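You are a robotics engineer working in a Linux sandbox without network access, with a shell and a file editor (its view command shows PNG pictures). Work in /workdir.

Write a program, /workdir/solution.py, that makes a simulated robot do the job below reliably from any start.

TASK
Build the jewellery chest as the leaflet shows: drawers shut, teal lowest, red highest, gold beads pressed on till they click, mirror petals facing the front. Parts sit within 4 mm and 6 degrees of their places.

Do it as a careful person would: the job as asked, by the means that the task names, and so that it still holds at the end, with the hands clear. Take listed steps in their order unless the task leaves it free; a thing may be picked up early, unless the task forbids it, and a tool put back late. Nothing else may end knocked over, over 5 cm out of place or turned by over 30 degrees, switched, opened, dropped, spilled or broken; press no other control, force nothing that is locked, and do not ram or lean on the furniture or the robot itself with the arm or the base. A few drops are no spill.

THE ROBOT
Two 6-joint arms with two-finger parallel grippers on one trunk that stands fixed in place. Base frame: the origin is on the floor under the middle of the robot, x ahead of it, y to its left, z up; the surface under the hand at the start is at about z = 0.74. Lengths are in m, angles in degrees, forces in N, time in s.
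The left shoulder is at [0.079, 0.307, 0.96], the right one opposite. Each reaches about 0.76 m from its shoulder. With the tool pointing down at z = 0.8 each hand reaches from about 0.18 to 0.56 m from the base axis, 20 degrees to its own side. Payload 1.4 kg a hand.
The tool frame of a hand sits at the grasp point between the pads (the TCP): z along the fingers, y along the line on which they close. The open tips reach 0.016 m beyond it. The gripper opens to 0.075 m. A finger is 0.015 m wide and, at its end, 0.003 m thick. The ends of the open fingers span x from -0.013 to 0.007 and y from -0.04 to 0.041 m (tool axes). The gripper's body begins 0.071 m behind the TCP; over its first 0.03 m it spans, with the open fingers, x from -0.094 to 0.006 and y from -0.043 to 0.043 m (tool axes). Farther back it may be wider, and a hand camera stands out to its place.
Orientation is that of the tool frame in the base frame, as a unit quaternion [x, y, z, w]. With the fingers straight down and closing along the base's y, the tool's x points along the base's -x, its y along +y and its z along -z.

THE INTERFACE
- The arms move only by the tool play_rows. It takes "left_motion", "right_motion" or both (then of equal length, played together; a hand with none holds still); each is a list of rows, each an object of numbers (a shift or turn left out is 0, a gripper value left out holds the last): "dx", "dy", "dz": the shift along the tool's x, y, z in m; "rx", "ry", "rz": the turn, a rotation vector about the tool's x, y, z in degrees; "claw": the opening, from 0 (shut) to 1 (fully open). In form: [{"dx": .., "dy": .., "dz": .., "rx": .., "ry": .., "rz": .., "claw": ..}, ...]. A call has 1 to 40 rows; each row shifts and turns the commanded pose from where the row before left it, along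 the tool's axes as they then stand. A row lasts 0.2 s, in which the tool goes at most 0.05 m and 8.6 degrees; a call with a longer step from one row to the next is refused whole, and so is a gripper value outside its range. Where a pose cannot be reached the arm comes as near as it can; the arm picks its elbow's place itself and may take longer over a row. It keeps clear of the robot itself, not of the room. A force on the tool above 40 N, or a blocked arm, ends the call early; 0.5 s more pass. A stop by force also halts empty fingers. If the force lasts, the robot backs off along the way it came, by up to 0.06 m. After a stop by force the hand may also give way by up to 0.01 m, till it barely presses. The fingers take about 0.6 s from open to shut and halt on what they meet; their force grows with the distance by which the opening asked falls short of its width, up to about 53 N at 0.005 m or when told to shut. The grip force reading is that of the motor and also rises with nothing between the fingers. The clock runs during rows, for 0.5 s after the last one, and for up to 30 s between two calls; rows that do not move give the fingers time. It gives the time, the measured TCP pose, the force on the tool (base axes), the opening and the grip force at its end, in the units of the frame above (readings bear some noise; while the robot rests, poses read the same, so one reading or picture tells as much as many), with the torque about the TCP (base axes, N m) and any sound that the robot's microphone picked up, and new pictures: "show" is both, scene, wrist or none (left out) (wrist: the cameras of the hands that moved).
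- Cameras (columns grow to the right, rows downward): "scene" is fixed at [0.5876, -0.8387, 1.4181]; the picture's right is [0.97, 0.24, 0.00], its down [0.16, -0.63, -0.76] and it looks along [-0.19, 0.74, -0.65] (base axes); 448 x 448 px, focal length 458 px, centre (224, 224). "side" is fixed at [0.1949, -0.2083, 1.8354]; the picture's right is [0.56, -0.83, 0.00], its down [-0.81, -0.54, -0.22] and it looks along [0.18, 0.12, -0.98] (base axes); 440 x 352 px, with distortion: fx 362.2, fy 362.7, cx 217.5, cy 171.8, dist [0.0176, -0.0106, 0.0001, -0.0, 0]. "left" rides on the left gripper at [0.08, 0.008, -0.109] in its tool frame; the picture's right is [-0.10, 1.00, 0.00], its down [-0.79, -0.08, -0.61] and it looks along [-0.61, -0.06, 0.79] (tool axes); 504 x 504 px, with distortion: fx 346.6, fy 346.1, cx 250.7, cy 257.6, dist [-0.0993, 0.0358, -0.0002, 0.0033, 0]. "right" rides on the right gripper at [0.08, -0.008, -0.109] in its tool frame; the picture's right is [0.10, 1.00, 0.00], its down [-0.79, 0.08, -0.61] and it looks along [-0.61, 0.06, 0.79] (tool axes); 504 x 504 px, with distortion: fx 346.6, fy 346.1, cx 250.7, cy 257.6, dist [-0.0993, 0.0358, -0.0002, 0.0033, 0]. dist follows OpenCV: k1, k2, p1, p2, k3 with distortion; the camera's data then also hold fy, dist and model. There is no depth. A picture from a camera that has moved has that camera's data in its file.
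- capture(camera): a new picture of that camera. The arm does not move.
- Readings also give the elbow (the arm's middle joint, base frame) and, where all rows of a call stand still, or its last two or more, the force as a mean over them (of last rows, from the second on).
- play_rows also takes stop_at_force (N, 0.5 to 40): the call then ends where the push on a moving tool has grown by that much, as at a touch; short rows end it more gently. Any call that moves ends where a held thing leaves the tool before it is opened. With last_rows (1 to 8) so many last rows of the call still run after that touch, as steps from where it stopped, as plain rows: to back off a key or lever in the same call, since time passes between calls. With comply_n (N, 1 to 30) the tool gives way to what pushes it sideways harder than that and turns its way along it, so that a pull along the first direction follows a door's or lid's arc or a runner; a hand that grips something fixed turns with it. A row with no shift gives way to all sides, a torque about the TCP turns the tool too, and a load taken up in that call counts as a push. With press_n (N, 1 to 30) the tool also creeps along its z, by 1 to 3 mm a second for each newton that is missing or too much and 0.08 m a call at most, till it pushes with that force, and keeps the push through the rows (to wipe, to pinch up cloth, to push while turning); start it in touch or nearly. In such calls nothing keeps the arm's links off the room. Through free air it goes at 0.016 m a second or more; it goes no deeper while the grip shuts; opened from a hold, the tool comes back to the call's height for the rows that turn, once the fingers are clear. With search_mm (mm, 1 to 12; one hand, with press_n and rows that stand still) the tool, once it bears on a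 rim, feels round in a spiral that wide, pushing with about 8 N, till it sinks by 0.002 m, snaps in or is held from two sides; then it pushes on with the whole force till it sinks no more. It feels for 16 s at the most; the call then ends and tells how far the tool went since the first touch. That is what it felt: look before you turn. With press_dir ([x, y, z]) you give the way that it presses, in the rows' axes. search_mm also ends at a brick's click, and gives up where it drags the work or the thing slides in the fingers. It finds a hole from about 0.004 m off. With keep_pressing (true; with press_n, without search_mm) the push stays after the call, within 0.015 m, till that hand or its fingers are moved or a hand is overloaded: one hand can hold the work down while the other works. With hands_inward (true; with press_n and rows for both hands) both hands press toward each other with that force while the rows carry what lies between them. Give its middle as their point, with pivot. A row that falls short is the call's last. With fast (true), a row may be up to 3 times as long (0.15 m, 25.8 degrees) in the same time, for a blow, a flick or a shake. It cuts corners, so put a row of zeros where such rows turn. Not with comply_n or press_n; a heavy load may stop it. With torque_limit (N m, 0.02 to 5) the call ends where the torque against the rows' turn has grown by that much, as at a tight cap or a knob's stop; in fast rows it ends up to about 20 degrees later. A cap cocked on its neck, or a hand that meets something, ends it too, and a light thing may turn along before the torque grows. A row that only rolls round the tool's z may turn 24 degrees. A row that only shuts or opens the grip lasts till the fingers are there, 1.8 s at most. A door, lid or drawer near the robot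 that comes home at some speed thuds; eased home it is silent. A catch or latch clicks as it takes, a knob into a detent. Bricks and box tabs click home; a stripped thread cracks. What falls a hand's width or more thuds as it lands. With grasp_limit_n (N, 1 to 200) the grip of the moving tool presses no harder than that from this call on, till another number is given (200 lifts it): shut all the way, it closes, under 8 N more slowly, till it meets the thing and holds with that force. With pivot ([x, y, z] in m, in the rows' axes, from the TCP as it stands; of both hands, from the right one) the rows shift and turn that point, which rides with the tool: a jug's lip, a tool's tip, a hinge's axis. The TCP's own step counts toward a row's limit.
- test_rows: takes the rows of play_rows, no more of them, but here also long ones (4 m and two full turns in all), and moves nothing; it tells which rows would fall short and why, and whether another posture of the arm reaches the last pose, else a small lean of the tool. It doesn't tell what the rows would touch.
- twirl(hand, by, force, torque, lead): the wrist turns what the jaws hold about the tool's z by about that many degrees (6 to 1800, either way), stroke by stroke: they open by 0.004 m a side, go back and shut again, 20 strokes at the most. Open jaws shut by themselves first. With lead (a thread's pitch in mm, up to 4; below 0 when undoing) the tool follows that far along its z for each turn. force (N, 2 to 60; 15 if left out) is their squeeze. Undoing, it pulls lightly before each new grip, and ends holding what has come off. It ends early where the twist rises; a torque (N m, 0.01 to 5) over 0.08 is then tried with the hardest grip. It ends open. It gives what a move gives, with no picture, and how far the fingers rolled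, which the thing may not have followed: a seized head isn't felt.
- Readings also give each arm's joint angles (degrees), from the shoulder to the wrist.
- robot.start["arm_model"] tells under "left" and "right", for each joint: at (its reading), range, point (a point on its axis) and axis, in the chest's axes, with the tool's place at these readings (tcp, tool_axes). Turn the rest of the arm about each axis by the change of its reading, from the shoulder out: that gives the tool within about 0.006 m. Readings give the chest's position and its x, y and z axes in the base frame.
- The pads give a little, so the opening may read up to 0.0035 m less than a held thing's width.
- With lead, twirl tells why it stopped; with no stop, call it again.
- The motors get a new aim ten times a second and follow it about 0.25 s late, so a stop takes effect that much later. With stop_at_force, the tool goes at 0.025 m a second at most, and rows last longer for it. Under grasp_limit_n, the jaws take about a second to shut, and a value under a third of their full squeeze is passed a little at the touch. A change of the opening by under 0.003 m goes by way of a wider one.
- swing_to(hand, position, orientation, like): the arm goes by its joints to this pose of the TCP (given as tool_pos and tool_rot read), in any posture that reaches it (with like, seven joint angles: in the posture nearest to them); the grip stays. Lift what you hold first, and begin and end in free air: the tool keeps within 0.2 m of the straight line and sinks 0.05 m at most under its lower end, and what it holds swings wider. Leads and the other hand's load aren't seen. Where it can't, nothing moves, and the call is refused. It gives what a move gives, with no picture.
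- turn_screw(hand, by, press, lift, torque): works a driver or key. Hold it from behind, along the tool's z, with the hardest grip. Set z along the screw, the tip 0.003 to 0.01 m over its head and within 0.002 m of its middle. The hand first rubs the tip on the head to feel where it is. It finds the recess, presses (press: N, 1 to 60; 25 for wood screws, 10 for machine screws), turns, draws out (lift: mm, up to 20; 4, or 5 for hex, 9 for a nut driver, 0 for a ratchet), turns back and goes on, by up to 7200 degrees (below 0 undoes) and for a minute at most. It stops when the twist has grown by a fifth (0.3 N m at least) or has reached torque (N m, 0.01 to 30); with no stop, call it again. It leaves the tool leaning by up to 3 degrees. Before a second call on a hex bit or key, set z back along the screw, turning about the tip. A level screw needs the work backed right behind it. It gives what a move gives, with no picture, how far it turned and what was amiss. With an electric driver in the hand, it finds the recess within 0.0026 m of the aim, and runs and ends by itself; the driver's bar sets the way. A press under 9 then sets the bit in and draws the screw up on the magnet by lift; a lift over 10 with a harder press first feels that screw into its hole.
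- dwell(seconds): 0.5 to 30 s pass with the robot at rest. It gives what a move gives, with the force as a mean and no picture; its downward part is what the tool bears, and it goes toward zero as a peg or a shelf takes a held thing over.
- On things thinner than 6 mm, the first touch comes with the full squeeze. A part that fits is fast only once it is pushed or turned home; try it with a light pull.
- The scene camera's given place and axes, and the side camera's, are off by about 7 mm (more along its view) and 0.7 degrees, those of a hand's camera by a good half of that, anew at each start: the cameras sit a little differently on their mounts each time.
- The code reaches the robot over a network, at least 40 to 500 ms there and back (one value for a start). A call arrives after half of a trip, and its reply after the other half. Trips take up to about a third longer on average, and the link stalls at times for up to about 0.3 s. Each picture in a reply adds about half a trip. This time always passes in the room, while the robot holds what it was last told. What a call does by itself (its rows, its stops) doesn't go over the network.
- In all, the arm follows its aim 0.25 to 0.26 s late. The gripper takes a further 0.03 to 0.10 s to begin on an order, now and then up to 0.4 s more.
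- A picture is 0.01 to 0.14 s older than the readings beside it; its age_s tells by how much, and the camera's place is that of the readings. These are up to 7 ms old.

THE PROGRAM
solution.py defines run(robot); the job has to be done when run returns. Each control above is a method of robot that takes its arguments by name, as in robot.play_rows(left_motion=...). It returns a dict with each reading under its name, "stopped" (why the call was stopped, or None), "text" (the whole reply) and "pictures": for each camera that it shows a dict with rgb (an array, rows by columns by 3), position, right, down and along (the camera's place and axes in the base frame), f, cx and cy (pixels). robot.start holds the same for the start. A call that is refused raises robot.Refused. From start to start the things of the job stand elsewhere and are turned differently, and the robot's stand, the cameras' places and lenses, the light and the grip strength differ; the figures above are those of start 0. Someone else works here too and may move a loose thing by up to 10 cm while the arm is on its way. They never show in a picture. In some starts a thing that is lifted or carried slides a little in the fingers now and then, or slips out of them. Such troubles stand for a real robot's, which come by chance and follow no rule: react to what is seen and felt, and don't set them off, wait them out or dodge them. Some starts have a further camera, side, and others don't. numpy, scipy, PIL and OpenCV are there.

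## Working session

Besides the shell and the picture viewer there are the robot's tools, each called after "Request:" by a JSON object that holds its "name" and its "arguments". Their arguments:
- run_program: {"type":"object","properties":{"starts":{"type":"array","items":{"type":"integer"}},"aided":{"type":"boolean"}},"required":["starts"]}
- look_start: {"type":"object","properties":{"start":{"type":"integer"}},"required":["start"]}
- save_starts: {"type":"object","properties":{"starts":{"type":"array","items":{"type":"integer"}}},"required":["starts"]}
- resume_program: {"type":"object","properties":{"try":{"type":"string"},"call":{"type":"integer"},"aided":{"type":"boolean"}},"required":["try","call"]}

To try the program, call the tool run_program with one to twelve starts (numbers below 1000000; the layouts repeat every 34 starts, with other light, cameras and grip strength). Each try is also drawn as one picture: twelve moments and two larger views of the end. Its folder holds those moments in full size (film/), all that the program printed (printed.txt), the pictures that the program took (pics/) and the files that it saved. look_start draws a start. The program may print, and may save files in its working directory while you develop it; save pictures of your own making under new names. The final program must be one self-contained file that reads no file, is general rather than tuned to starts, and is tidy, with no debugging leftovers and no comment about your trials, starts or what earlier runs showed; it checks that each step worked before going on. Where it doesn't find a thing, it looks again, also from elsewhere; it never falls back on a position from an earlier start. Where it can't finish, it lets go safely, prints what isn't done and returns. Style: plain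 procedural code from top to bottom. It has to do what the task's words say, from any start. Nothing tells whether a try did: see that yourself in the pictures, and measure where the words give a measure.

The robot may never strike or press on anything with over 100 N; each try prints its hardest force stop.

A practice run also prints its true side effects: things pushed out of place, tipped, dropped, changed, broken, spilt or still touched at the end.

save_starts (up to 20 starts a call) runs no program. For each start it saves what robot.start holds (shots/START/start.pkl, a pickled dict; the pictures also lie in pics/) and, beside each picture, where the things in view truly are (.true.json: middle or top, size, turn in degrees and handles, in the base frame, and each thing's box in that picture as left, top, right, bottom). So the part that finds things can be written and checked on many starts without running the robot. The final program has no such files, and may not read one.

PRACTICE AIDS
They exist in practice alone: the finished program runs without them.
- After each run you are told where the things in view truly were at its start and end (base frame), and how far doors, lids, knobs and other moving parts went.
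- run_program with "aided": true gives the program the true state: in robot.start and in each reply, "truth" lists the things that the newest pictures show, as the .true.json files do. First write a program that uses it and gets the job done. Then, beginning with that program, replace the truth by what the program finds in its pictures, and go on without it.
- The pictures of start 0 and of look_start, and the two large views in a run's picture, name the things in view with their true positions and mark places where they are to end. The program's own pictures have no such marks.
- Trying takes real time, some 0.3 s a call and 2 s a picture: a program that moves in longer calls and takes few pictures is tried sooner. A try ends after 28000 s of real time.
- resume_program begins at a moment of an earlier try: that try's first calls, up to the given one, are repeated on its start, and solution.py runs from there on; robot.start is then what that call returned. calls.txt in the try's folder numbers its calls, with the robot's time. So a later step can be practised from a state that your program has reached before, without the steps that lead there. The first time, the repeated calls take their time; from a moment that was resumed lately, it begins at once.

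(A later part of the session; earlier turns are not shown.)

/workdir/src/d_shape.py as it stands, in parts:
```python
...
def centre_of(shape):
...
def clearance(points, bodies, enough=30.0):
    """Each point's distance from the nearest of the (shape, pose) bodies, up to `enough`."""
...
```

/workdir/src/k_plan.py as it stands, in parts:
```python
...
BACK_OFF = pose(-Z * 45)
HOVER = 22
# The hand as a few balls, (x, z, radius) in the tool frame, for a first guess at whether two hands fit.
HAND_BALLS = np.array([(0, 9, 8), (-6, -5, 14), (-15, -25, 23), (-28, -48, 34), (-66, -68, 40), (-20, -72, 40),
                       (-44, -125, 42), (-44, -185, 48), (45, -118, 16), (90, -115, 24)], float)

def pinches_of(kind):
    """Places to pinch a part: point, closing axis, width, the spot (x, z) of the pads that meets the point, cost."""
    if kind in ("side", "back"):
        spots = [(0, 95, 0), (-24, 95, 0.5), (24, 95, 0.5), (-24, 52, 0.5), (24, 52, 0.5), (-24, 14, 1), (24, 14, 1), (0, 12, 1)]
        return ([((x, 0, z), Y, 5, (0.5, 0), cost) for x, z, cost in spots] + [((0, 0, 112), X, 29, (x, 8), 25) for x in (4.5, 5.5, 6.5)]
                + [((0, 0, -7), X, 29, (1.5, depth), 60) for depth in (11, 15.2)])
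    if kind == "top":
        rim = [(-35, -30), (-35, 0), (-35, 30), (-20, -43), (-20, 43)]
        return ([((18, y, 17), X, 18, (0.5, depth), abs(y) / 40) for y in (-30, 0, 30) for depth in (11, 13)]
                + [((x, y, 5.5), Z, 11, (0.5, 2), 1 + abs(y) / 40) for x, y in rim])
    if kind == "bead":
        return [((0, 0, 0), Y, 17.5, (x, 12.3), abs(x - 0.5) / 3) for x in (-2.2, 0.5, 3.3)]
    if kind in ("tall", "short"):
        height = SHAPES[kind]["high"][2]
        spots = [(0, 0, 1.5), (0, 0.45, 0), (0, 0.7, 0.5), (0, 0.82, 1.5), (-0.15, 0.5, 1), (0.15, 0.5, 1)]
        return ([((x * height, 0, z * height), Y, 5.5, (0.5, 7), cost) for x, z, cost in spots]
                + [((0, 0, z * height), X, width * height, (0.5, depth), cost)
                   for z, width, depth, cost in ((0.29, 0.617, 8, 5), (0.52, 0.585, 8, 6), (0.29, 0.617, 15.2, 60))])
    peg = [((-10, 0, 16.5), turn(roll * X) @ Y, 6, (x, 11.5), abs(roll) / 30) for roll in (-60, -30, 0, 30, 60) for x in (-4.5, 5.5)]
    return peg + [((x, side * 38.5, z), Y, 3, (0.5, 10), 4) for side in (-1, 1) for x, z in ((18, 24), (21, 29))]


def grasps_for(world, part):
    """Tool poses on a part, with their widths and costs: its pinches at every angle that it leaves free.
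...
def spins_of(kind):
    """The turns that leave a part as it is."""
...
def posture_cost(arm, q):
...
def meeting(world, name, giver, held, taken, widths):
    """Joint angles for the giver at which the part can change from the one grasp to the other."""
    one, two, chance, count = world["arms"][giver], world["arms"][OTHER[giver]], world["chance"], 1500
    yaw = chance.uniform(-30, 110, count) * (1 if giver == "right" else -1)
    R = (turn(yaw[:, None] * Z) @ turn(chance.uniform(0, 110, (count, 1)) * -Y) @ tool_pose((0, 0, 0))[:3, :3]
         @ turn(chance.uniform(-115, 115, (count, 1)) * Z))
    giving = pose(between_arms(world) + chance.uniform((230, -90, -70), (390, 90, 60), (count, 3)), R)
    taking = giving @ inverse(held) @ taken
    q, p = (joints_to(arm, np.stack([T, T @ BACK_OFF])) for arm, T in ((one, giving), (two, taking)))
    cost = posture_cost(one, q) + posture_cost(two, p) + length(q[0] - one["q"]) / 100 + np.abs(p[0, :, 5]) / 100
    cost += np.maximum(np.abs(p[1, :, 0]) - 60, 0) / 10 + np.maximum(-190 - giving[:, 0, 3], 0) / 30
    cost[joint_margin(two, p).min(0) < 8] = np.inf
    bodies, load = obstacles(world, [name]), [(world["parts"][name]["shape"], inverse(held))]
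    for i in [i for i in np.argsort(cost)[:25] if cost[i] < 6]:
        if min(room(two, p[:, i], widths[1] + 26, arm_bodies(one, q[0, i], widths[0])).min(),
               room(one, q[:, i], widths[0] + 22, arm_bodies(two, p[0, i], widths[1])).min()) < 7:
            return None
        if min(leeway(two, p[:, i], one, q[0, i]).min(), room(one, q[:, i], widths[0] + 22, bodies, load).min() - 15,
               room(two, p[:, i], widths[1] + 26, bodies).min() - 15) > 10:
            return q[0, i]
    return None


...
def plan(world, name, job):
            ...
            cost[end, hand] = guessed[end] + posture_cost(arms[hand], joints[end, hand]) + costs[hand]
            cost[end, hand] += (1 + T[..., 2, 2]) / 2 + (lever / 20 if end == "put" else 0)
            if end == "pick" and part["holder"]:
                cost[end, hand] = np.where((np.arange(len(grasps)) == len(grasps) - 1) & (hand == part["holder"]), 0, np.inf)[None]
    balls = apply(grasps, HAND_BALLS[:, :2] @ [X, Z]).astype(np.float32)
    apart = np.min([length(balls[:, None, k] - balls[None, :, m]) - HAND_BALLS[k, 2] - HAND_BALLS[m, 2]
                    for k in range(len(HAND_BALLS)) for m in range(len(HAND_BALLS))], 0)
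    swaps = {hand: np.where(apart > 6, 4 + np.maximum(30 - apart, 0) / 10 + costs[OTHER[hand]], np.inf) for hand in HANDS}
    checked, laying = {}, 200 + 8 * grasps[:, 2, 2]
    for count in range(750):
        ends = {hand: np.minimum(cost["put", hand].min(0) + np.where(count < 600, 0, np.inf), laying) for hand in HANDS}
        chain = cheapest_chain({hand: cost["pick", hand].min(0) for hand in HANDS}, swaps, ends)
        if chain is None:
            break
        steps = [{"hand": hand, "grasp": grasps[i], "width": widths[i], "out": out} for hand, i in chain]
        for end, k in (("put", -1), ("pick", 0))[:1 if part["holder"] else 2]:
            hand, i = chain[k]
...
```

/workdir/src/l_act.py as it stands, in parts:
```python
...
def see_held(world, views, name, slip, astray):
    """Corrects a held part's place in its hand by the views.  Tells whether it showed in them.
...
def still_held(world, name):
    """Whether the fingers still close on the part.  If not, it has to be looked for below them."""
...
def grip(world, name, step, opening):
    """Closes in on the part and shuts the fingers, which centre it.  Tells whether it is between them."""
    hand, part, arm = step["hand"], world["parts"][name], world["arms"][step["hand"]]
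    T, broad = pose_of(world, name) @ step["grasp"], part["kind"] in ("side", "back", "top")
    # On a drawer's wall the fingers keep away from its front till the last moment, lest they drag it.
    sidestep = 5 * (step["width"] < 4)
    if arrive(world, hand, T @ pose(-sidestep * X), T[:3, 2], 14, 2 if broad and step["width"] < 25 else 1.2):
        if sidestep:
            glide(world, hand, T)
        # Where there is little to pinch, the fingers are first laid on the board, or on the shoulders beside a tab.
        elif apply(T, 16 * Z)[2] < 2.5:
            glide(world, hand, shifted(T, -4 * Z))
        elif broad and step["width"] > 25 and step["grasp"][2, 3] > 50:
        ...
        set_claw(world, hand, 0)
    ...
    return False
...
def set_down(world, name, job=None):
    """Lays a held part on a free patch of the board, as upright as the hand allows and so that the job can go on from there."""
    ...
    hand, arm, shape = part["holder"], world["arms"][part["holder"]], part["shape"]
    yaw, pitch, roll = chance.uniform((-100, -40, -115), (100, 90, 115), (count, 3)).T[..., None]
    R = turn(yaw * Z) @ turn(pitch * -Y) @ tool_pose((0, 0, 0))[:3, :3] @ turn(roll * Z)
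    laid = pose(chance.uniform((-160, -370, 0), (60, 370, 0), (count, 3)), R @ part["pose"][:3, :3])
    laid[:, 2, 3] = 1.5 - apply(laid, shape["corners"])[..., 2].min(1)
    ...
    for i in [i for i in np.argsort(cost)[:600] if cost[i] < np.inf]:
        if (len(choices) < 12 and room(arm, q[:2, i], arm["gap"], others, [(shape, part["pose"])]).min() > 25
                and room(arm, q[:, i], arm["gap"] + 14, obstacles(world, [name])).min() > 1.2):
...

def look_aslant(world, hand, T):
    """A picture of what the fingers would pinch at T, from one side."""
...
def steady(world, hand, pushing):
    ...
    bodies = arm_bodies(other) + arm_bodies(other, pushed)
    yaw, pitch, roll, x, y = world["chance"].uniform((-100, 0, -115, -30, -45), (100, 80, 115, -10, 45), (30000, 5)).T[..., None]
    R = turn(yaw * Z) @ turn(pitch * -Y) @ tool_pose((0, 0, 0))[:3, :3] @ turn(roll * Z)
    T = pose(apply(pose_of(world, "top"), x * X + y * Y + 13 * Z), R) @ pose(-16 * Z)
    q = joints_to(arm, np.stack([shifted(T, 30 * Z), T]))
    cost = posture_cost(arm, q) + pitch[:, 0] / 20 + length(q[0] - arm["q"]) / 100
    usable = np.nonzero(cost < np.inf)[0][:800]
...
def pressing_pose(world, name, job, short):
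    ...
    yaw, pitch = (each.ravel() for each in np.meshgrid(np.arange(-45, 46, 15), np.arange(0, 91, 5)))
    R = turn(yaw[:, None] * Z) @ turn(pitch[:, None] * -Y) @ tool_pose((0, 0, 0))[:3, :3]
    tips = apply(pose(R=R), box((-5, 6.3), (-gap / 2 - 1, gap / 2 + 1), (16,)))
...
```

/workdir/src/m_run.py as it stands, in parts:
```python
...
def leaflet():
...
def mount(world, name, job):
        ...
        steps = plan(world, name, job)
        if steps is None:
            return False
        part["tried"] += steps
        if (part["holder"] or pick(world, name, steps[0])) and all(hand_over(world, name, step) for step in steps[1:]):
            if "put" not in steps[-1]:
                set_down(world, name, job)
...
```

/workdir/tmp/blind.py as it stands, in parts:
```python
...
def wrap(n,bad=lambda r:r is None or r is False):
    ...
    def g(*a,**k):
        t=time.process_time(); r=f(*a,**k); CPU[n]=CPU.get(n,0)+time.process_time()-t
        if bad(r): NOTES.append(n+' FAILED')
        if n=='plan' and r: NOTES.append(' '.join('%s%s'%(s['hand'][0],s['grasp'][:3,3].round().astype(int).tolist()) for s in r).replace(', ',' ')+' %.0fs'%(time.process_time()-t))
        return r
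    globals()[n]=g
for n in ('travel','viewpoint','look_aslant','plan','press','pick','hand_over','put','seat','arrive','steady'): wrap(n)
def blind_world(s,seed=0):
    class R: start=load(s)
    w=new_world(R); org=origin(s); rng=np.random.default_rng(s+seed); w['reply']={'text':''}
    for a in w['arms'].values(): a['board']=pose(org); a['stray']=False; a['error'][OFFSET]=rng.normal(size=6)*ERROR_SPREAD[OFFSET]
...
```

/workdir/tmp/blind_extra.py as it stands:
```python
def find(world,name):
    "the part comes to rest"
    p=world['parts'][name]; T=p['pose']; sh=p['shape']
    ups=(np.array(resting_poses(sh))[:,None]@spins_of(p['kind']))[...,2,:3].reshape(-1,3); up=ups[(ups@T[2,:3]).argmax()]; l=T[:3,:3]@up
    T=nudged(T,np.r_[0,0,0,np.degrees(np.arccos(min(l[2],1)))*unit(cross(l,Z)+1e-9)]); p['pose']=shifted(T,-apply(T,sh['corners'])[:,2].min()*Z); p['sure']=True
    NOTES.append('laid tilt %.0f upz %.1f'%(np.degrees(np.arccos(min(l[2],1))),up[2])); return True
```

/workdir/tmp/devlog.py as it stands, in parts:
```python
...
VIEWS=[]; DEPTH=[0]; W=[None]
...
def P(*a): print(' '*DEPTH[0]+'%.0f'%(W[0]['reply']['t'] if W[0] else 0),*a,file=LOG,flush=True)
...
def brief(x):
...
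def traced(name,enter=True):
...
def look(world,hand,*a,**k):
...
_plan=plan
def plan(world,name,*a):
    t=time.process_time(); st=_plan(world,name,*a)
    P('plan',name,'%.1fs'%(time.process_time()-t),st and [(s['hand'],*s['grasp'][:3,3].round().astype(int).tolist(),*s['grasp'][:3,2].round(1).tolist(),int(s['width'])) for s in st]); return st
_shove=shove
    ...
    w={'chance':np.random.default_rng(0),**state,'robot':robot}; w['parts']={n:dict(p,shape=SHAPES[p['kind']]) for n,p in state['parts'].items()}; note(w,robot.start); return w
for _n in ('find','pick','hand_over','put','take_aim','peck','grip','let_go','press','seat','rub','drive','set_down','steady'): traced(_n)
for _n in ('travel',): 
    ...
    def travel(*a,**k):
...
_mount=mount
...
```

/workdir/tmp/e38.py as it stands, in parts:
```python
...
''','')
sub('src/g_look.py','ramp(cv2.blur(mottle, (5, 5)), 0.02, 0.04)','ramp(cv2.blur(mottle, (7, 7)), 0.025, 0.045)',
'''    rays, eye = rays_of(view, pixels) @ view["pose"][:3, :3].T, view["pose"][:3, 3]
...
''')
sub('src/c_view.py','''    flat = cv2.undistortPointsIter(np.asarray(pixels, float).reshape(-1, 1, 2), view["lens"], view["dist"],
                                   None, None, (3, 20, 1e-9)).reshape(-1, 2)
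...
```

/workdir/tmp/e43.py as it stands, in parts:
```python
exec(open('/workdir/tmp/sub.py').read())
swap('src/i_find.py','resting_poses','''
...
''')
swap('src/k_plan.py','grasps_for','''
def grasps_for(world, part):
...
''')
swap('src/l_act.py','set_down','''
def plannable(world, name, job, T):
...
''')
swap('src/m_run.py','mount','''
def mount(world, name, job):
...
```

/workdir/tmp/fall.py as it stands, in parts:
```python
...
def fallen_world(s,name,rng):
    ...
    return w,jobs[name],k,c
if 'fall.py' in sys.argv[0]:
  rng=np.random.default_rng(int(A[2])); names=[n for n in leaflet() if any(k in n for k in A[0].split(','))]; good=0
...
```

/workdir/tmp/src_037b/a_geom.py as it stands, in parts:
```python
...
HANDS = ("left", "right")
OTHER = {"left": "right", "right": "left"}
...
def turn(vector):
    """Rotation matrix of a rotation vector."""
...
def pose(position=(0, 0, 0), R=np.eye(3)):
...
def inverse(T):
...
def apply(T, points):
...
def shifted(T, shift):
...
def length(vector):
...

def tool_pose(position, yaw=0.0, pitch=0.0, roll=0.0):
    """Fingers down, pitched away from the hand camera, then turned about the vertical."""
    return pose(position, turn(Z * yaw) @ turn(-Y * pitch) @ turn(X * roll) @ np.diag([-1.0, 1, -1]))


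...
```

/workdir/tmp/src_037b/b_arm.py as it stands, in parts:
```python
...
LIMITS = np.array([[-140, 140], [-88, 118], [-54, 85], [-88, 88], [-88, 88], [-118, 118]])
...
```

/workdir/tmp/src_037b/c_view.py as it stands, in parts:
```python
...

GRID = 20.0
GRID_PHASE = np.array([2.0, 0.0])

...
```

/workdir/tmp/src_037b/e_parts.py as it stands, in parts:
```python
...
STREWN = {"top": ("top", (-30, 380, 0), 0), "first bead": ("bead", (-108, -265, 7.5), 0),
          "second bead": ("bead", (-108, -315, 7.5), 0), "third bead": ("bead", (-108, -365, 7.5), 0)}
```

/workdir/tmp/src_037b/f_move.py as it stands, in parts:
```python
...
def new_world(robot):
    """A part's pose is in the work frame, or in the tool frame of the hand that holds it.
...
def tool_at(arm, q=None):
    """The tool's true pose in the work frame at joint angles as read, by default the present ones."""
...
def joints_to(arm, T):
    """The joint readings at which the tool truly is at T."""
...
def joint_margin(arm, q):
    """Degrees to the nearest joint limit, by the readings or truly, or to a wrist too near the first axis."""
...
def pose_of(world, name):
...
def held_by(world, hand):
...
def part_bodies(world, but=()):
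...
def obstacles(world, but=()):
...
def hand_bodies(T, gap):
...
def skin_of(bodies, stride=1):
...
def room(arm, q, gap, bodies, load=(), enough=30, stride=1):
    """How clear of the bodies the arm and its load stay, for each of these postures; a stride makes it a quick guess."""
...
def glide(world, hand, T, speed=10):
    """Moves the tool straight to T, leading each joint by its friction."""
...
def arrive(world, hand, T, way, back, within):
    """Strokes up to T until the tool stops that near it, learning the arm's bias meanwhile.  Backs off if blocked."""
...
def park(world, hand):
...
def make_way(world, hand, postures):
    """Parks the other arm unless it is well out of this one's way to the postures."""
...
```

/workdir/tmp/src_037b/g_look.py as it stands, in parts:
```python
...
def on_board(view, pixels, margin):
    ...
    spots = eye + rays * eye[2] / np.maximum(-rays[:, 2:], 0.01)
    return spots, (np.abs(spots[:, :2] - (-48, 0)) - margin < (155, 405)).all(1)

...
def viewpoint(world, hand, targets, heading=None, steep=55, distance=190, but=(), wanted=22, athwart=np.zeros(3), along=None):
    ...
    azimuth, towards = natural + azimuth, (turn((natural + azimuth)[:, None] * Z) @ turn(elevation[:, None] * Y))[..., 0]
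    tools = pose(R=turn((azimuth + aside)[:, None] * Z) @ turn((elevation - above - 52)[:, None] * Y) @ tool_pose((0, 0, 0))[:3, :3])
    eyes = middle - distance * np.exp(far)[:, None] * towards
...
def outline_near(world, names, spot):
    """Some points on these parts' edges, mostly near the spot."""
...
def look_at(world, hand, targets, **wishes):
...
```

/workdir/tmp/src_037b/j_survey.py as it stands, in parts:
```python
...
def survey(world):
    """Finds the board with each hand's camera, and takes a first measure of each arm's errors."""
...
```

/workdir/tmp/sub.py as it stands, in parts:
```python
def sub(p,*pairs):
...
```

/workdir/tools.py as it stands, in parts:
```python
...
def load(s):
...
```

```bash
cd /workdir && cat > tmp/t63.py <<'E'
import sys; sys.argv=['x','']
exec(open('/workdir/tmp/fall.py').read().replace("if 'fall.py' in sys.argv[0]","if 0"))
for kinds,n in (('panel',12),('petal',15)):
  rng=np.random.default_rng(1); names=[n for n in leaflet() if kinds in n]
  for i in range(n):
    s=int(rng.integers(34)); name=names[i%3]; w,JOB,k,c=fallen_world(s,name,rng)
    if (kinds,i) not in [('panel',j) for j in (2,3,4,5,6,9,10)]+[('petal',j) for j in (2,4,9,10,13,14)]: continue
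    p=w['parts'][name]; G,W,C=grasps_for(w,p); cache={k:v for k,v in w.items() if 'grasps' in k}
    T=(p['pose']@spins_of(p['kind']))[:,None]@G; T=T.reshape(-1,4,4); W=np.tile(W,len(T)//len(W)); low=np.array([skin_of(hand_bodies(t,x+8))[:,2].min() for t,x in zip(T,W)])
    print(kinds,i,s,c[:2].round(),'n',(low>1.5).sum(),np.sort(low)[-4:])
    for j in np.nonzero(low>1.4)[0]:
        o='   yaw %4.0f'%np.degrees(np.arctan2(-T[j,1,0],-T[j,0,0]))
        for h,a in w['arms'].items():
            q=joints_to(a,np.stack([T[j]@BACK_OFF,T[j]])); B=part_bodies(w,[name])
            o+=' | %s m%.0f j%d parts %.1f trunk %.0f'%(h[0],joint_margin(a,q).min(),np.minimum(q-LIMITS[:,0],LIMITS[:,1]-q).min(0).argmin()+1,room(a,q,W[j]+8,B).min(),room(a,q,W[j]+8,obstacles(w)[1:2]).min())
        print(o)
E
OMP_NUM_THREADS=1 python tmp/t63.py
```

```text
panel 2 22 [-120.   42.] n 2 [0.48 0.48 1.7  1.7 ]
   yaw  -53 | l m3 j3 parts -18.1 trunk 30 | r m27 j4 parts -18.1 trunk 30
   yaw  -53 | l m3 j3 parts -18.1 trunk 30 | r m27 j4 parts -18.1 trunk 30
panel 3 27 [-119.   -9.] n 1 [-0.59  0.04  0.48  1.7 ]
   yaw -104 | l m-55 j3 parts 30.0 trunk 30 | r m-10 j6 parts 10.0 trunk 30
panel 4 23 [-121.   47.] n 1 [-0.59  0.04  0.48  1.7 ]
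   yaw  -91 | l m-40 j3 parts 30.0 trunk 30 | r m-2 j6 parts 25.4 trunk 30
panel 5 4 [-122.   26.] n 2 [0.48 0.48 1.7  1.7 ]
   yaw  -52 | l m-146 j3 parts 30.0 trunk 30 | r m33 j4 parts -9.6 trunk 30
   yaw  -52 | l m-146 j3 parts 30.0 trunk 30 | r m33 j4 parts -9.6 trunk 30
panel 6 24 [-136.  -55.] n 1 [-0.59  0.04  0.48  1.7 ]
   yaw    8 | l m13 j3 parts -1.3 trunk 30 | r m3 j3 parts -1.3 trunk 30
panel 9 17 [-133.   23.] n 1 [-0.59  0.04  0.48  1.7 ]
   yaw   25 | l m24 j4 parts -1.5 trunk 30 | r m-37 j3 parts 14.7 trunk 30
panel 10 33 [-119.  -33.] n 1 [-0.59  0.04  0.48  1.7 ]
   yaw -128 | l m-45 j3 parts 30.0 trunk 30 | r m-34 j6 parts 11.1 trunk 30
petal 2 12 [-132.   73.] n 2 [0.8 0.8 2.2 2.2]
   yaw  141 | l m-40 j6 parts -3.1 trunk 30 | r m-79 j3 parts 30.0 trunk 30
   yaw  -39 | l m35 j4 parts -8.9 trunk 30 | r m-78 j3 parts 30.0 trunk 30
petal 4 33 [-93.  98.] n 2 [0.8 0.8 2.2 2.2]
   yaw -161 | l m7 j6 parts -4.0 trunk 30 | r m-33 j6 parts -3.9 trunk 30
   yaw   19 | l m32 j4 parts -4.2 trunk 30 | r m29 j4 parts -4.1 trunk 30
petal 9 22 [-102.   90.] n 2 [0.8 0.8 2.2 2.2]
   yaw -177 | l m-28 j6 parts -1.4 trunk 30 | r m-17 j6 parts -1.3 trunk 30
   yaw    3 | l m32 j4 parts -5.9 trunk 30 | r m-41 j3 parts 2.5 trunk 30
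petal 10 24 [-122.   73.] n 2 [0.3 0.3 1.7 1.7]
   yaw  -13 | l m38 j4 parts -8.6 trunk 30 | r m-42 j3 parts -5.2 trunk 30
   yaw  167 | l m-45 j6 parts -11.0 trunk 30 | r m2 j3 parts -10.9 trunk 30
petal 13 5 [-119.    7.] n 2 [0.8 0.8 2.2 2.2]
   yaw  160 | l m-29 j6 parts -5.5 trunk 30 | r m-4 j6 parts -5.4 trunk 30
   yaw  -20 | l m-40 j3 parts -5.3 trunk 30 | r m38 j4 parts -16.6 trunk 30
petal 14 20 [-73. 104.] n 2 [0.3 0.3 1.7 1.7]
   yaw   19 | l m12 j3 parts -0.3 trunk 30 | r m-20 j3 parts 6.9 trunk 30
   yaw -161 | l m-2 j6 parts 4.6 trunk 30 | r m-41 j6 parts 4.6 trunk 30
```

```bash
cd /workdir && cat > tmp/e44.py <<'E'
exec(open('/workdir/tmp/sub.py').read())
sub('src/k_plan.py','200 + 8 * grasps[:, 2, 2]','200 + 25 * grasps[:, 2, 2]',
'''                + [((0, 0, -7), X, 29, (1.5, depth), 60) for depth in (11, 15.2)])''',
'''                + [((0, 0, -7), X, 29, (1.5, 11), 60)] + [((0, 0, -7), X, 29, (x, depth), cost) for x in (1.5, -2.8) for depth, cost in FLAT])''',
'''                   for z, width, depth, cost in ((0.29, 0.617, 8, 5), (0.52, 0.585, 8, 6), (0.29, 0.617, 15.2, 60))])''',
'''                   for z, width, depth, cost in [(0.29, 0.617, 8, 5), (0.52, 0.585, 8, 6)] + [(0.29, 0.617, *each) for each in FLAT]])''',
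'''HOVER = 22
''','''HOVER = 22
# Depth and cost of the pinches, straight or aslant, that take a plate which lies flat.
FLAT = ((15.2, 60), (16.7, 75))
''')
sub('src/l_act.py','''        elif apply(T, 16 * Z)[2] < 2.5:
            glide(world, hand, shifted(T, -4 * Z))''','''        elif step["grasp"] is not None and apply(T, 16 * Z)[2] < 3.6 and part["kind"] != "bead":
            glide(world, hand, shifted(T, -5 * Z))''','step["grasp"] is not None and ','',
'''def look_aslant(''','''def drag(world, name, job):
    """Draws a part that cannot be pinched where it lies into the open, under the shut fingertips."""
    part, chance, bodies = world["parts"][name], world["chance"], obstacles(world, [name])
    shape, shifts = part["shape"], chance.uniform(-100, 100, (200, 3)) * (1, 1, 0)
    moved = apply(part["pose"], shape["skin"][::5]) + np.linspace(0, 1, 8)[:, None, None, None] * shifts[:, None]
    spare = clearance(moved, part_bodies(world, [name]), 70).min(-1)
    free = (spare > np.minimum(spare[0], 3) - 0.7).all(0) & (np.abs(moved[-1, ..., :2] - BOARD_MIDDLE) < BOARD_HALF).all((1, 2))
    shifts = shifts[free][np.argsort(-spare[-1, free])]
    shifts = sorted(shifts[:10], key=lambda shift: not plannable(world, name, job, shifted(part["pose"], shift))) + list(shifts[10:30])
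    spots = apply(part["pose"], shape["faces"][shape["faces"][:, 1] @ part["pose"][2, :3] > 0.85, 0])
    spots = spots[np.argsort(length(spots - apply(part["pose"], centre_of(shape))) - 3 * spots[:, 2])[:25]]
    for shift in shifts if len(spots) else []:
        T = pose(chance.choice(spots, 600), hand_turns(chance, (-130, 130), (-20, 40), (-20, 20), 600)) @ pose(-16 * Z)
        for hand, arm in world["arms"].items():
            q = joints_to(arm, shifted(T, np.array([30 * Z, 2 * Z, 2 * Z + shift / 2, 2 * Z + shift, 30 * Z + shift])[:, None]))
            cost = posture_cost(arm, q) + length(T[:, :3, 3] + 16 * T[:, :3, 2] - spots[0]) / 10
            for i in [i for i in np.argsort(cost)[:25] if cost[i] < np.inf]:
                if room(arm, q[:, i], 0, bodies).min() > 3 and make_way(world, hand, q[:, i]) and travel(world, hand, q[0, i], 0):
                    arrive(world, hand, shifted(T[i], 12 * Z), -Z, 8, 2)
                    bias, arm["bias"] = arm["bias"], arm["bias"] + joints_to(arm, shifted(T[i], -12 * Z)) - joints_to(arm, T[i])
                    done = glide(world, hand, T[i]) and glide(world, hand, shifted(T[i], shift), 6)
                    arm["bias"] = bias
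                    glide(world, hand, shifted(tool_at(arm), 35 * Z))
                    part.update(pose=shifted(part["pose"], shift * done), sure=False, fallen=True)
                    return True
    return False


def look_aslant(''',
'''    yaw, pitch, roll = chance.uniform((-100, -40, -115), (100, 90, 115), (count, 3)).T[..., None]
    R = turn(yaw * Z) @ turn(pitch * -Y) @ tool_pose((0, 0, 0))[:3, :3] @ turn(roll * Z)
''','''    R = hand_turns(chance, (-100, 100), (-40, 90), (-115, 115), count)
''',
'''    yaw, pitch, roll, x, y = world["chance"].uniform((-100, 0, -115, -30, -45), (100, 80, 115, -10, 45), (30000, 5)).T[..., None]
    R = turn(yaw * Z) @ turn(pitch * -Y) @ tool_pose((0, 0, 0))[:3, :3] @ turn(roll * Z)
    T = pose(apply(pose_of(world, "top"), x * X + y * Y + 13 * Z), R) @ pose(-16 * Z)
''','''    spots = apply(pose_of(world, "top"), world["chance"].uniform((-30, -45, 13), (-10, 45, 13), (30000, 3)))
    T = pose(spots, hand_turns(world["chance"], (-100, 100), (0, 80), (-115, 115), len(spots))) @ pose(-16 * Z)
''','posture_cost(arm, q) + pitch[:, 0] / 20 +','posture_cost(arm, q) + 3 * np.arccos(-T[:, 2, 2]) +')
sub('src/k_plan.py','''    yaw = chance.uniform(-30, 110, count) * (1 if giver == "right" else -1)
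    R = (turn(yaw[:, None] * Z) @ turn(chance.uniform(0, 110, (count, 1)) * -Y) @ tool_pose((0, 0, 0))[:3, :3]
         @ turn(chance.uniform(-115, 115, (count, 1)) * Z))
''','''    R = hand_turns(chance, (-30, 110) if giver == "right" else (-110, 30), (0, 110), (-115, 115), count)
''')
sub('src/a_geom.py','''def tool_pose(position, yaw=0.0, pitch=0.0, roll=0.0):
    """Fingers down, pitched away from the hand camera, then turned about the vertical."""
    return pose(position, turn(Z * yaw) @ turn(-Y * pitch) @ turn(X * roll) @ np.diag([-1.0, 1, -1]))
''','''def hand_turn(yaw, pitch, roll=0.0):
    """Fingers down and rolled about themselves, pitched away from the robot, then turned about the vertical."""
    yaw, pitch, roll = (np.asarray(angle)[..., None] for angle in (yaw, pitch, roll))
    return turn(Z * yaw) @ turn(-Y * pitch) @ np.diag([-1.0, 1, -1]) @ turn(Z * roll)


def hand_turns(chance, yaw, pitch, roll, count):
    """Random turns of a hand within these ranges."""
    return hand_turn(*(chance.uniform(*span, count) for span in (yaw, pitch, roll)))
''')
sub('src/g_look.py','''turn((azimuth + aside)[:, None] * Z) @ turn((elevation - above - 52)[:, None] * Y) @ tool_pose((0, 0, 0))[:3, :3])''','hand_turn(azimuth + aside, 52 + above - elevation))',
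'(np.abs(spots[:, :2] - (-48, 0)) - margin < (155, 405))','(np.abs(spots[:, :2] - BOARD_MIDDLE) - margin < BOARD_HALF)')
sub('src/l_act.py','turn(yaw[:, None] * Z) @ turn(pitch[:, None] * -Y) @ tool_pose((0, 0, 0))[:3, :3]','hand_turn(yaw, pitch)')
sub('src/c_view.py','GRID = 20.0\n','BOARD_MIDDLE, BOARD_HALF = (-48, 0), (155, 405)\nGRID = 20.0\n')
sub('src/m_run.py','''        if steps is None:
            return False
''','''        if steps is None:
            if not drag(world, name, job):
                return False
            continue
''')
E
python tmp/e44.py; grep -n tool_pose src/*.py tmp/devlog.py tmp/blind.py; python build.py; python tmp/lint.py | grep undefined
sed -i "s/'arrive','steady'): wrap(n)/'arrive','steady','drag','set_down'): wrap(n)/" tmp/blind.py
sed -i "s/if n=='plan' and r: NOTES/if n=='drag' and r: NOTES.append('DRAG')\n        if n=='plan' and r and a[0].get('real'): NOTES/; s/if bad(r): NOTES/if n!='set_down' and bad(r) and a[0].get('real') and (n!='plan' or 'fall' not in sys.argv[0]): NOTES/" tmp/blind.py
sed -i "s/w\['reply'\]={'text':''}/w['reply']={'text':''}; w['real']=True/" tmp/blind.py
cat >> tmp/blind_extra.py <<'E'
def plannable(world,name,job,T,f=plannable): return f({**world,'real':False},name,job,T)
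E
(OMP_NUM_THREADS=1 python tmp/fall.py petal 15 1 -m > tmp/f1.txt 2>&1;  ) & (OMP_NUM_THREADS=1 python tmp/fall.py panel 12 1 -m > tmp/f2.txt 2>&1;  ); wait; cut -c1-190 tmp/f1.txt tmp/f2.txt
```

```text
1981 lines
0 16 first short petal rest 1 [-161.  202.] ok 6s l[0 -16 9] r[6 0 41] 3s | look_aslant FAILED
1 17 second short petal rest 0 [-108.  293.] ok 7s l[0 15 13] r[6 0 41] 3s
2 12 tall petal rest 1 [-132.   73.] ok 33s DRAG | laid tilt 0 upz 0.0 | l[0 15 20] r[7 0 57] 3s
3 20 first short petal rest 1 [-124.   68.] ok 9s l[0 -16 9] r[6 0 41] 3s
4 33 second short petal rest 0 [-93.  98.] ok 41s DRAG | laid tilt 0 upz 0.0 | r[0 15 13] l[-6 0 41] 2s
5 25 tall petal rest 0 [-95.  70.] ok 9s l[0 -15 20] r[7 0 51] 3s
6 10 first short petal rest 1 [-120.   45.] ok 17s r[0 -16 17] l[-6 0 41] r[6 0 -4] l[-7 0 34] 7s
7 2 second short petal rest 1 [-94.  99.] ok 5s l[0 -15 14] 3s
8 16 tall petal rest 0 [-153.   52.] ok 5s l[0 -15 21] r[6 0 61] 3s | look_aslant FAILED
9 22 first short petal rest 0 [-102.   90.] ok 39s DRAG | laid tilt 0 upz 0.0 | l[0 15 13] r[6 0 41] 3s
10 24 second short petal rest 1 [-122.   73.] ok 14s l[0 -16 17] r[-6 0 41] l[-3 0 -6] r[6 0 36] 6s | look_aslant FAILED
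11 20 tall petal rest 0 [-102.   66.] ok 10s r[0 -15 20] l[-7 0 57] 3s
12 30 first short petal rest 1 [-139.   94.] ok 7s l[0 -16 9] r[5 0 43] 3s
13 5 second short petal rest 0 [-119.    7.] ok 19s r[0 16 18] 2s | laid tilt 9 upz 0.0 | r[0 16 8] l[-7 0 34] 4s
14 20 tall petal rest 0 [-73. 104.] ok 9s r[0 -16 24] l[-7 0 57] 4s
15 of 15
0 16 first side panel rest 1 [-127.   29.] ok 9s r[0 10 114] l[24 0 14] r[0 0 95] 5s
1 17 second side panel rest 0 [-116.   -3.] ok 7s r[0 -17 -10] l[0 0 95] 2s
2 22 back panel rest 0 [-120.   42.] ok 9s r[0 -17 -5] l[0 1 122] 3s
3 27 first side panel rest 0 [-119.   -9.] ok 4s r[0 -15 -10] l[0 0 95] 1s | look_aslant FAILED
4 23 second side panel rest 0 [-121.   47.] ok 15s r[0 -17 -10] l[-24 0 52] r[0 0 95] 4s | look_aslant FAILED
5 4 back panel rest 0 [-122.   26.] ok 7s r[0 15 -10] l[24 0 52] r[0 1 122] 2s | look_aslant FAILED | look_aslant FAILED
6 24 first side panel rest 0 [-136.  -55.] ok 8s r[0 -17 -4] l[0 0 95] 1s
7 24 second side panel rest 1 [-44. 154.] ok 10s l[0 10 111] r[-24 0 14] l[0 0 95] 1s
8 28 back panel rest 1 [-125.   44.] ok 15s r[0 15 -9] l[-24 0 52] r[0 1 122] 3s | look_aslant FAILED
9 17 first side panel rest 0 [-133.   23.] ok 10s l[0 -15 -10] r[0 0 95] 1s
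10 33 second side panel rest 0 [-119.  -33.] ok 11s r[0 -15 -10] l[24 0 95] 4s
11 26 back panel rest 1 [-141.   31.] ok 7s r[0 -15 -10] l[0 4 122] 2s
12 of 12
```

```bash
cd /workdir && (OMP_NUM_THREADS=1 python tmp/fall.py bead 10 1 -m > tmp/f1.txt 2>&1;  ) & (cd /workdir; OMP_NUM_THREADS=1 python tmp/fall.py bead 10 2 -m > tmp/f2.txt 2>&1;  ); wait; cut -c1-230 /workdir/tmp/f1.txt /workdir/tmp/f2.txt
```

```text
Still running in the background as job /tmp/bash_jobs.1000/975488c43499 (pid 11964).
```

```bash
cd /workdir; cut -c1-330 /workdir/tmp/f1.txt /workdir/tmp/f2.txt; pkill -f fall.py
```

```text
0 16 first bead rest 12 [-146. -197.] ok 31s r[11 0 6] 6s | laid tilt 13 upz 1.0 | r[4 0 12] 6s
1 17 second bead rest 1 [-107. -176.] ok 132s l[9 0 -9] 6s | laid tilt 4 upz 0.0 | l[12 0 3] 5s | laid tilt 25 upz 1.0 | l[-1 0 12] 5s | travel FAILED
2 15 third bead rest 1 [-115. -243.] ok 109s r[6 0 -11] 5s | laid tilt 7 upz 0.0 | r[11 0 6] 4s | laid tilt 6 upz 1.0 | r[1 0 12] 7s
3 26 first bead rest 7 [ -58. -166.] ok 120s r[-12 0 0] 6s | laid tilt 0 upz 0.0 | r[-12 0 4] 6s | laid tilt 15 upz 1.0 | r[-4 0 12] 7s
4 9 second bead rest 0 [-103. -200.] ok 23s r[1 0 12] 8s
0 28 first bead rest 1 [ -99. -273.] ok 170s r[8 0 -10] 7s | laid tilt 3 upz 0.0 | r[13 0 2] 5s | laid tilt 1 upz 0.0 | r[11 0 6] 4s | laid tilt 15 upz 1.0 | r[-4 0 12] 6s
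1 8 second bead rest 1 [-104. -150.] ok 121s l[9 0 -9] 5s | laid tilt 2 upz 0.0 | l[10 0 8] 6s | laid tilt 9 upz 1.0 | l[-1 0 12] 8s
2 12 third bead rest 0 [-110. -261.] ok 21s r[0 0 12] 6s
3 13 first bead rest 11 [-161. -214.] ok 32s r[-12 0 4] 6s | laid tilt 11 upz 1.0 | r[-4 0 12] 7s
4 15 second bead rest 5 [-110.  -86.] ok 37s r[11 0 6] 6s | laid tilt 9 upz 1.0 | r[1 0 12] 6s
5 30 third bead rest 10 [-102. -162.] ok 122s r[12 0 1] 6s | laid tilt 0 upz 0.0 | r[-12 0 3] 5s | laid tilt 20 upz 1.0 | r[-1 0 12] 6s
6 3 first bead rest 1 [ -77. -215.] ok 61s r[-6 0 -11] 7s | laid tilt 14 upz 0.0 | r[7 0 10] 6s
```

```bash
cd /workdir && python - <<'E'
exec(open('/workdir/tmp/sub.py').read())
sub('src/l_act.py','len(choices) < 12','len(choices) < 6')
sub('tmp/devlog.py',"'set_down','steady'): traced(_n)","'set_down','steady','drag','study_bead'): traced(_n)",
"""    t=time.process_time(); st=_plan(world,name,*a)
    P(""","""    t=time.process_time(); st=_plan(world,name,*a)
    if world is W[0]: P(""","int(s['width'])) for s in st]); return st","int(s['width'])) for s in st],'' if not st or 'put' in st[-1] else 'LAY')\n    return st")
E
cat > tmp/drop1.py <<'E'
SLIP={'left':0,'due':None}; RNG=np.random.default_rng(int(time.time())%1000)
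_grip2=grip
def grip(world,name,step,opening):
    r=_grip2(world,name,step,opening)
    if r and SLIP['left'] and SLIP['due'] is None:
        SLIP['due']=world['reply']['t']+RNG.uniform(5,10)
    return r
_play2=play
def play(world,hand,aims,claw=None,**o):
    held=[h for h in HANDS if held_by(world,h)]
    if SLIP['due'] is not None and held:
        k=max(int((SLIP['due']-world['reply']['t'])/.2),0)
        if k<len(aims):
            h=held[0]; n=held_by(world,h)[0]; SLIP['left']-=1; SLIP['due']=None; a=world['arms'][h]
            if k: _play2(world,hand,aims[:k],claw)
            P('DROP',n,brief(pose_of(world,n)))
            _play2(world,h,[a['aim']]*4,a['gap']+10); _play2(world,h,[a['aim']]*3,0); return False
    return _play2(world,hand,aims,claw,**o)
_find2=find
def find(world,name):
    r=_find2(world,name); p=world['parts'][name]
    if p['fallen']: P('FOUND' if r else 'LOST',name,brief(p['pose'][:3,3]),'up',brief(p['pose'][2,:3]),'view',len(VIEWS)-1)
    return r
def fake_put(world,name,job,goal):
    part=world['parts'][name]; hand=part['holder']; arm=world['arms'][hand]
    q=joints_to(arm,shifted(goal,-60*job['way'])@inverse(part['pose']))[None]
    if not(make_way(world,hand,q) and travel(world,hand,q[0]) and still_held(world,name)): return False
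    v=look_at(world,OTHER[hand],outline_near(world,[name],pose_of(world,name)[:3,3]),steep=35,distance=180,wanted=28)
    P('CARRIED',name,v and see_held(world,[look(world,hand),v],name,5,1.5),'view',len(VIEWS)-1); park(world,OTHER[hand]); set_down(world,name); find(world,name); return True
def _run(robot):
    global put,seat
    world,jobs=new_world(robot),leaflet(); survey(world)
    group=GROUPS[round(robot.start['left_tool_pos'][0],4)]
    for name in [*STREWN,*jobs]:
        if not world['parts'][name]['sure']: find(world,name)
    if group!='panel': put=fake_put; seat=lambda *a: True
    for name in jobs:
        if group in name or (group=='drawer' and name=='top'):
            SLIP['left']=1; SLIP['due']=None; t=world['reply']['t']; r=_mount(world,name,jobs[name]) if not CUR.__setitem__(slice(None),[name,jobs[name]]) and not P('=====',name) else 0
            print(name,r,'%.0f s'%(world['reply']['t']-t))
            if world['parts'][name]['holder']: set_down(world,name)
            if world['reply']['t']>800: break
    for hand in HANDS: park(world,hand)
TRIES=2
E
python - <<'E'
import sys; sys.path.insert(0,'/workdir')
from tools import *
G={round(load(s)['left_tool_pos'][0],4):g for s,g in zip((0,1,2,3),('panel','petal','bead','drawer'))}; print(G)
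open('/workdir/tmp/groups.py','w').write('GROUPS=%r\n'%G)
E
python mk.py tmp/groups.py tmp/drop1.py; python tmp/lint.py | grep undefined
```

```text
{0.2989: 'panel', 0.2696: 'petal', 0.2857: 'bead', 0.2856: 'drawer'}
undefined RESUME in run
```

Request:
{"name": "run_program", "arguments": {"starts": [0,1,2,3], "aided": true}}

```text
start 0: the program ran to its end; ended at 982 s after 301 calls; force stops 0; side effects: none; picture: runs/038_start0/film.png
truly, at the start (base frame, m): chest side panel middle [0.53, -0.018, 0.816], turned 0.0 degrees; chest side panel middle [0.53, 0.04, 0.816], turned 0.0 degrees; chest back panel middle [0.53, 0.101, 0.816], turned 0.0 degrees; marble chest top middle [0.409, 0.253, 0.759], turned -28.0 degrees; teal chest drawer middle [0.403, -0.315, 0.765], turned -90.0 degrees; purple chest drawer middle [0.533, -0.315, 0.765], turned -90.0 degrees; red chest drawer middle [0.533, -0.445, 0.765], turned -90.0 degrees; tall crest petal middle [0.391, -0.016, 0.791], turned 0.0 degrees; short crest petal middle [0.39, 0.042, 0.779], turned 0.0 degrees; short crest petal middle [0.39, 0.1, 0.779], turned 0.0 degrees; gold drawer bead middle [0.395, -0.415, 0.755], turned -90.0 degrees; gold drawer bead middle [0.389, -0.456, 0.755], turned -72.0 degrees; gold drawer bead middle [0.395, -0.515, 0.755], turned -90.0 degrees; grey project board middle [0.455, -0.15, 0.753], turned -90.0 degrees; marble chest plinth middle [0.503, -0.15, 0.759], turned -90.0 degrees
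truly, at the end (base frame, m): chest side panel middle [0.519, -0.123, 0.776], turned -3.0 degrees; chest side panel middle [0.52, -0.189, 0.829], turned -178.0 degrees; chest back panel middle [0.64, 0.096, 0.786], turned 180.0 degrees; marble chest top middle [0.41, 0.253, 0.759], turned -28.0 degrees; teal chest drawer middle [0.403, -0.315, 0.765], turned -90.0 degrees; purple chest drawer middle [0.533, -0.315, 0.765], turned -90.0 degrees; red chest drawer middle [0.533, -0.445, 0.765], turned -90.0 degrees; tall crest petal middle [0.391, -0.016, 0.791], turned 0.0 degrees; short crest petal middle [0.39, 0.042, 0.779], turned 0.0 degrees; short crest petal middle [0.39, 0.1, 0.779], turned 0.0 degrees; gold drawer bead middle [0.395, -0.415, 0.755], turned -90.0 degrees; gold drawer bead middle [0.389, -0.456, 0.755], turned -72.0 degrees; gold drawer bead middle [0.395, -0.515, 0.755], turned -90.0 degrees
first side panel False 391 s
second side panel False 494 s

start 1: the program ran to its end; ended at 546 s after 168 calls; force stops 0; side effects: none; picture: runs/038_start1/film.png
truly, at the start (base frame, m): chest side panel middle [0.48, 0.031, 0.816], turned 0.0 degrees; chest side panel middle [0.48, 0.089, 0.816], turned 0.0 degrees; chest back panel middle [0.48, 0.151, 0.816], turned 0.0 degrees; marble chest top middle [0.372, 0.259, 0.759], turned -20.0 degrees; teal chest drawer middle [0.353, -0.265, 0.765], turned -90.0 degrees; purple chest drawer middle [0.483, -0.265, 0.765], turned -90.0 degrees; red chest drawer middle [0.483, -0.395, 0.765], turned -90.0 degrees; tall crest petal middle [0.341, 0.034, 0.791], turned 0.0 degrees; short crest petal middle [0.34, 0.092, 0.779], turned 0.0 degrees; short crest petal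 middle [0.34, 0.15, 0.779], turned 0.0 degrees; gold drawer bead middle [0.345, -0.365, 0.755], turned -90.0 degrees; gold drawer bead middle [0.345, -0.415, 0.755], turned -90.0 degrees; gold drawer bead middle [0.345, -0.465, 0.755], turned -90.0 degrees; grey project board middle [0.405, -0.1, 0.753], turned -90.0 degrees; marble chest plinth middle [0.453, -0.1, 0.759], turned -90.0 degrees
truly, at the end (base frame, m): chest side panel middle [0.48, 0.031, 0.816], turned 0.0 degrees; chest side panel middle [0.48, 0.089, 0.816], turned 0.0 degrees; chest back panel middle [0.48, 0.151, 0.816], turned 0.0 degrees; marble chest top middle [0.372, 0.259, 0.759], turned -20.0 degrees; teal chest drawer middle [0.353, -0.265, 0.765], turned -90.0 degrees; purple chest drawer middle [0.483, -0.265, 0.765], turned -90.0 degrees; red chest drawer middle [0.483, -0.395, 0.765], turned -90.0 degrees; tall crest petal middle [0.428, -0.083, 0.781], turned -125.0 degrees; short crest petal middle [0.444, -0.122, 0.774], turned -125.0 degrees; short crest petal middle [0.437, -0.071, 0.774], turned -74.0 degrees; gold drawer bead middle [0.345, -0.365, 0.755], turned -90.0 degrees; gold drawer bead middle [0.345, -0.415, 0.755], turned -90.0 degrees; gold drawer bead middle [0.345, -0.465, 0.755], turned -90.0 degrees
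first short petal True 198 s
second short petal True 71 s
tall petal True 207 s

start 2: the program ran to its end; ended at 618 s after 159 calls; force stops 0; side effects: none; picture: runs/038_start2/film.png
truly, at the start (base frame, m): chest side panel middle [0.53, 0.031, 0.816], turned 0.0 degrees; chest side panel middle [0.53, 0.089, 0.816], turned 0.0 degrees; chest back panel middle [0.53, 0.151, 0.816], turned 0.0 degrees; marble chest top middle [0.501, 0.281, 0.759], turned -125.0 degrees; teal chest drawer middle [0.403, -0.265, 0.765], turned -90.0 degrees; purple chest drawer middle [0.533, -0.265, 0.765], turned -90.0 degrees; red chest drawer middle [0.533, -0.395, 0.765], turned -90.0 degrees; tall crest petal middle [0.391, 0.034, 0.791], turned 0.0 degrees; short crest petal middle [0.39, 0.092, 0.779], turned 0.0 degrees; short crest petal middle [0.39, 0.15, 0.779], turned 0.0 degrees; gold drawer bead middle [0.395, -0.365, 0.755], turned -90.0 degrees; gold drawer bead middle [0.395, -0.415, 0.755], turned -90.0 degrees; gold drawer bead middle [0.38, -0.446, 0.755], turned 0.0 degrees; grey project board middle [0.455, -0.1, 0.753], turned -90.0 degrees; marble chest plinth middle [0.503, -0.1, 0.759], turned -90.0 degrees
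truly, at the end (base frame, m): chest side panel middle [0.53, 0.031, 0.816], turned 0.0 degrees; chest side panel middle [0.53, 0.089, 0.816], turned 0.0 degrees; chest back panel middle [0.53, 0.151, 0.816], turned 0.0 degrees; marble chest top middle [0.501, 0.281, 0.759], turned -124.0 degrees; teal chest drawer middle [0.403, -0.265, 0.765], turned -90.0 degrees; purple chest drawer middle [0.533, -0.265, 0.765], turned -90.0 degrees; red chest drawer middle [0.533, -0.395, 0.765], turned -90.0 degrees; tall crest petal middle [0.391, 0.034, 0.791], turned 0.0 degrees; short crest petal middle [0.39, 0.092, 0.779], turned 0.0 degrees; short crest petal middle [0.39, 0.15, 0.779], turned 0.0 degrees; gold drawer bead middle [0.397, -0.097, 0.757], turned 89.0 degrees; gold drawer bead middle [0.439, -0.114, 0.755], turned 117.0 degrees; gold drawer bead middle [0.424, -0.459, 0.757], turned -164.0 degrees
first bead True 116 s
second bead True 328 s
third bead True 99 s

start 3: the program ran to its end; ended at 727 s after 205 calls; force stops 0; side effects: none; picture: runs/038_start3/film.png
truly, at the start (base frame, m): chest side panel middle [0.53, 0.031, 0.816], turned 0.0 degrees; chest side panel middle [0.53, 0.089, 0.816], turned 0.0 degrees; chest back panel middle [0.53, 0.151, 0.816], turned 0.0 degrees; marble chest top middle [0.567, 0.28, 0.759], turned 142.0 degrees; teal chest drawer middle [0.403, -0.265, 0.765], turned -90.0 degrees; purple chest drawer middle [0.533, -0.265, 0.765], turned -90.0 degrees; red chest drawer middle [0.533, -0.395, 0.765], turned -90.0 degrees; tall crest petal middle [0.391, 0.034, 0.791], turned 0.0 degrees; short crest petal middle [0.39, 0.092, 0.779], turned 0.0 degrees; short crest petal middle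 [0.39, 0.15, 0.779], turned 0.0 degrees; gold drawer bead middle [0.385, -0.357, 0.755], turned 89.0 degrees; gold drawer bead middle [0.395, -0.415, 0.755], turned -90.0 degrees; gold drawer bead middle [0.395, -0.465, 0.755], turned -90.0 degrees; grey project board middle [0.455, -0.1, 0.753], turned -90.0 degrees; marble chest plinth middle [0.503, -0.1, 0.759], turned -90.0 degrees; chest leaflet middle [0.747, -0.142, 0.873], turned -87.0 degrees
truly, at the end (base frame, m): chest side panel middle [0.53, 0.034, 0.816], turned -1.0 degrees; chest side panel middle [0.53, 0.089, 0.816], turned 0.0 degrees; chest back panel middle [0.53, 0.151, 0.816], turned 0.0 degrees; marble chest top middle [0.462, -0.013, 0.778], turned 68.0 degrees; teal chest drawer middle [0.415, -0.27, 0.765], turned -12.0 degrees; purple chest drawer middle [0.42, -0.11, 0.776], turned -96.0 degrees; red chest drawer middle [0.414, -0.099, 0.805], turned -94.0 degrees; tall crest petal middle [0.391, 0.034, 0.791], turned 0.0 degrees; short crest petal middle [0.39, 0.092, 0.779], turned 0.0 degrees; short crest petal middle [0.39, 0.15, 0.779], turned 0.0 degrees; gold drawer bead middle [0.385, -0.357, 0.755], turned 89.0 degrees; gold drawer bead middle [0.395, -0.415, 0.755], turned -90.0 degrees; gold drawer bead middle [0.395, -0.465, 0.755], turned -90.0 degrees
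top False 232 s
teal drawer True 58 s
purple drawer True 184 s
red drawer True 182 s
```

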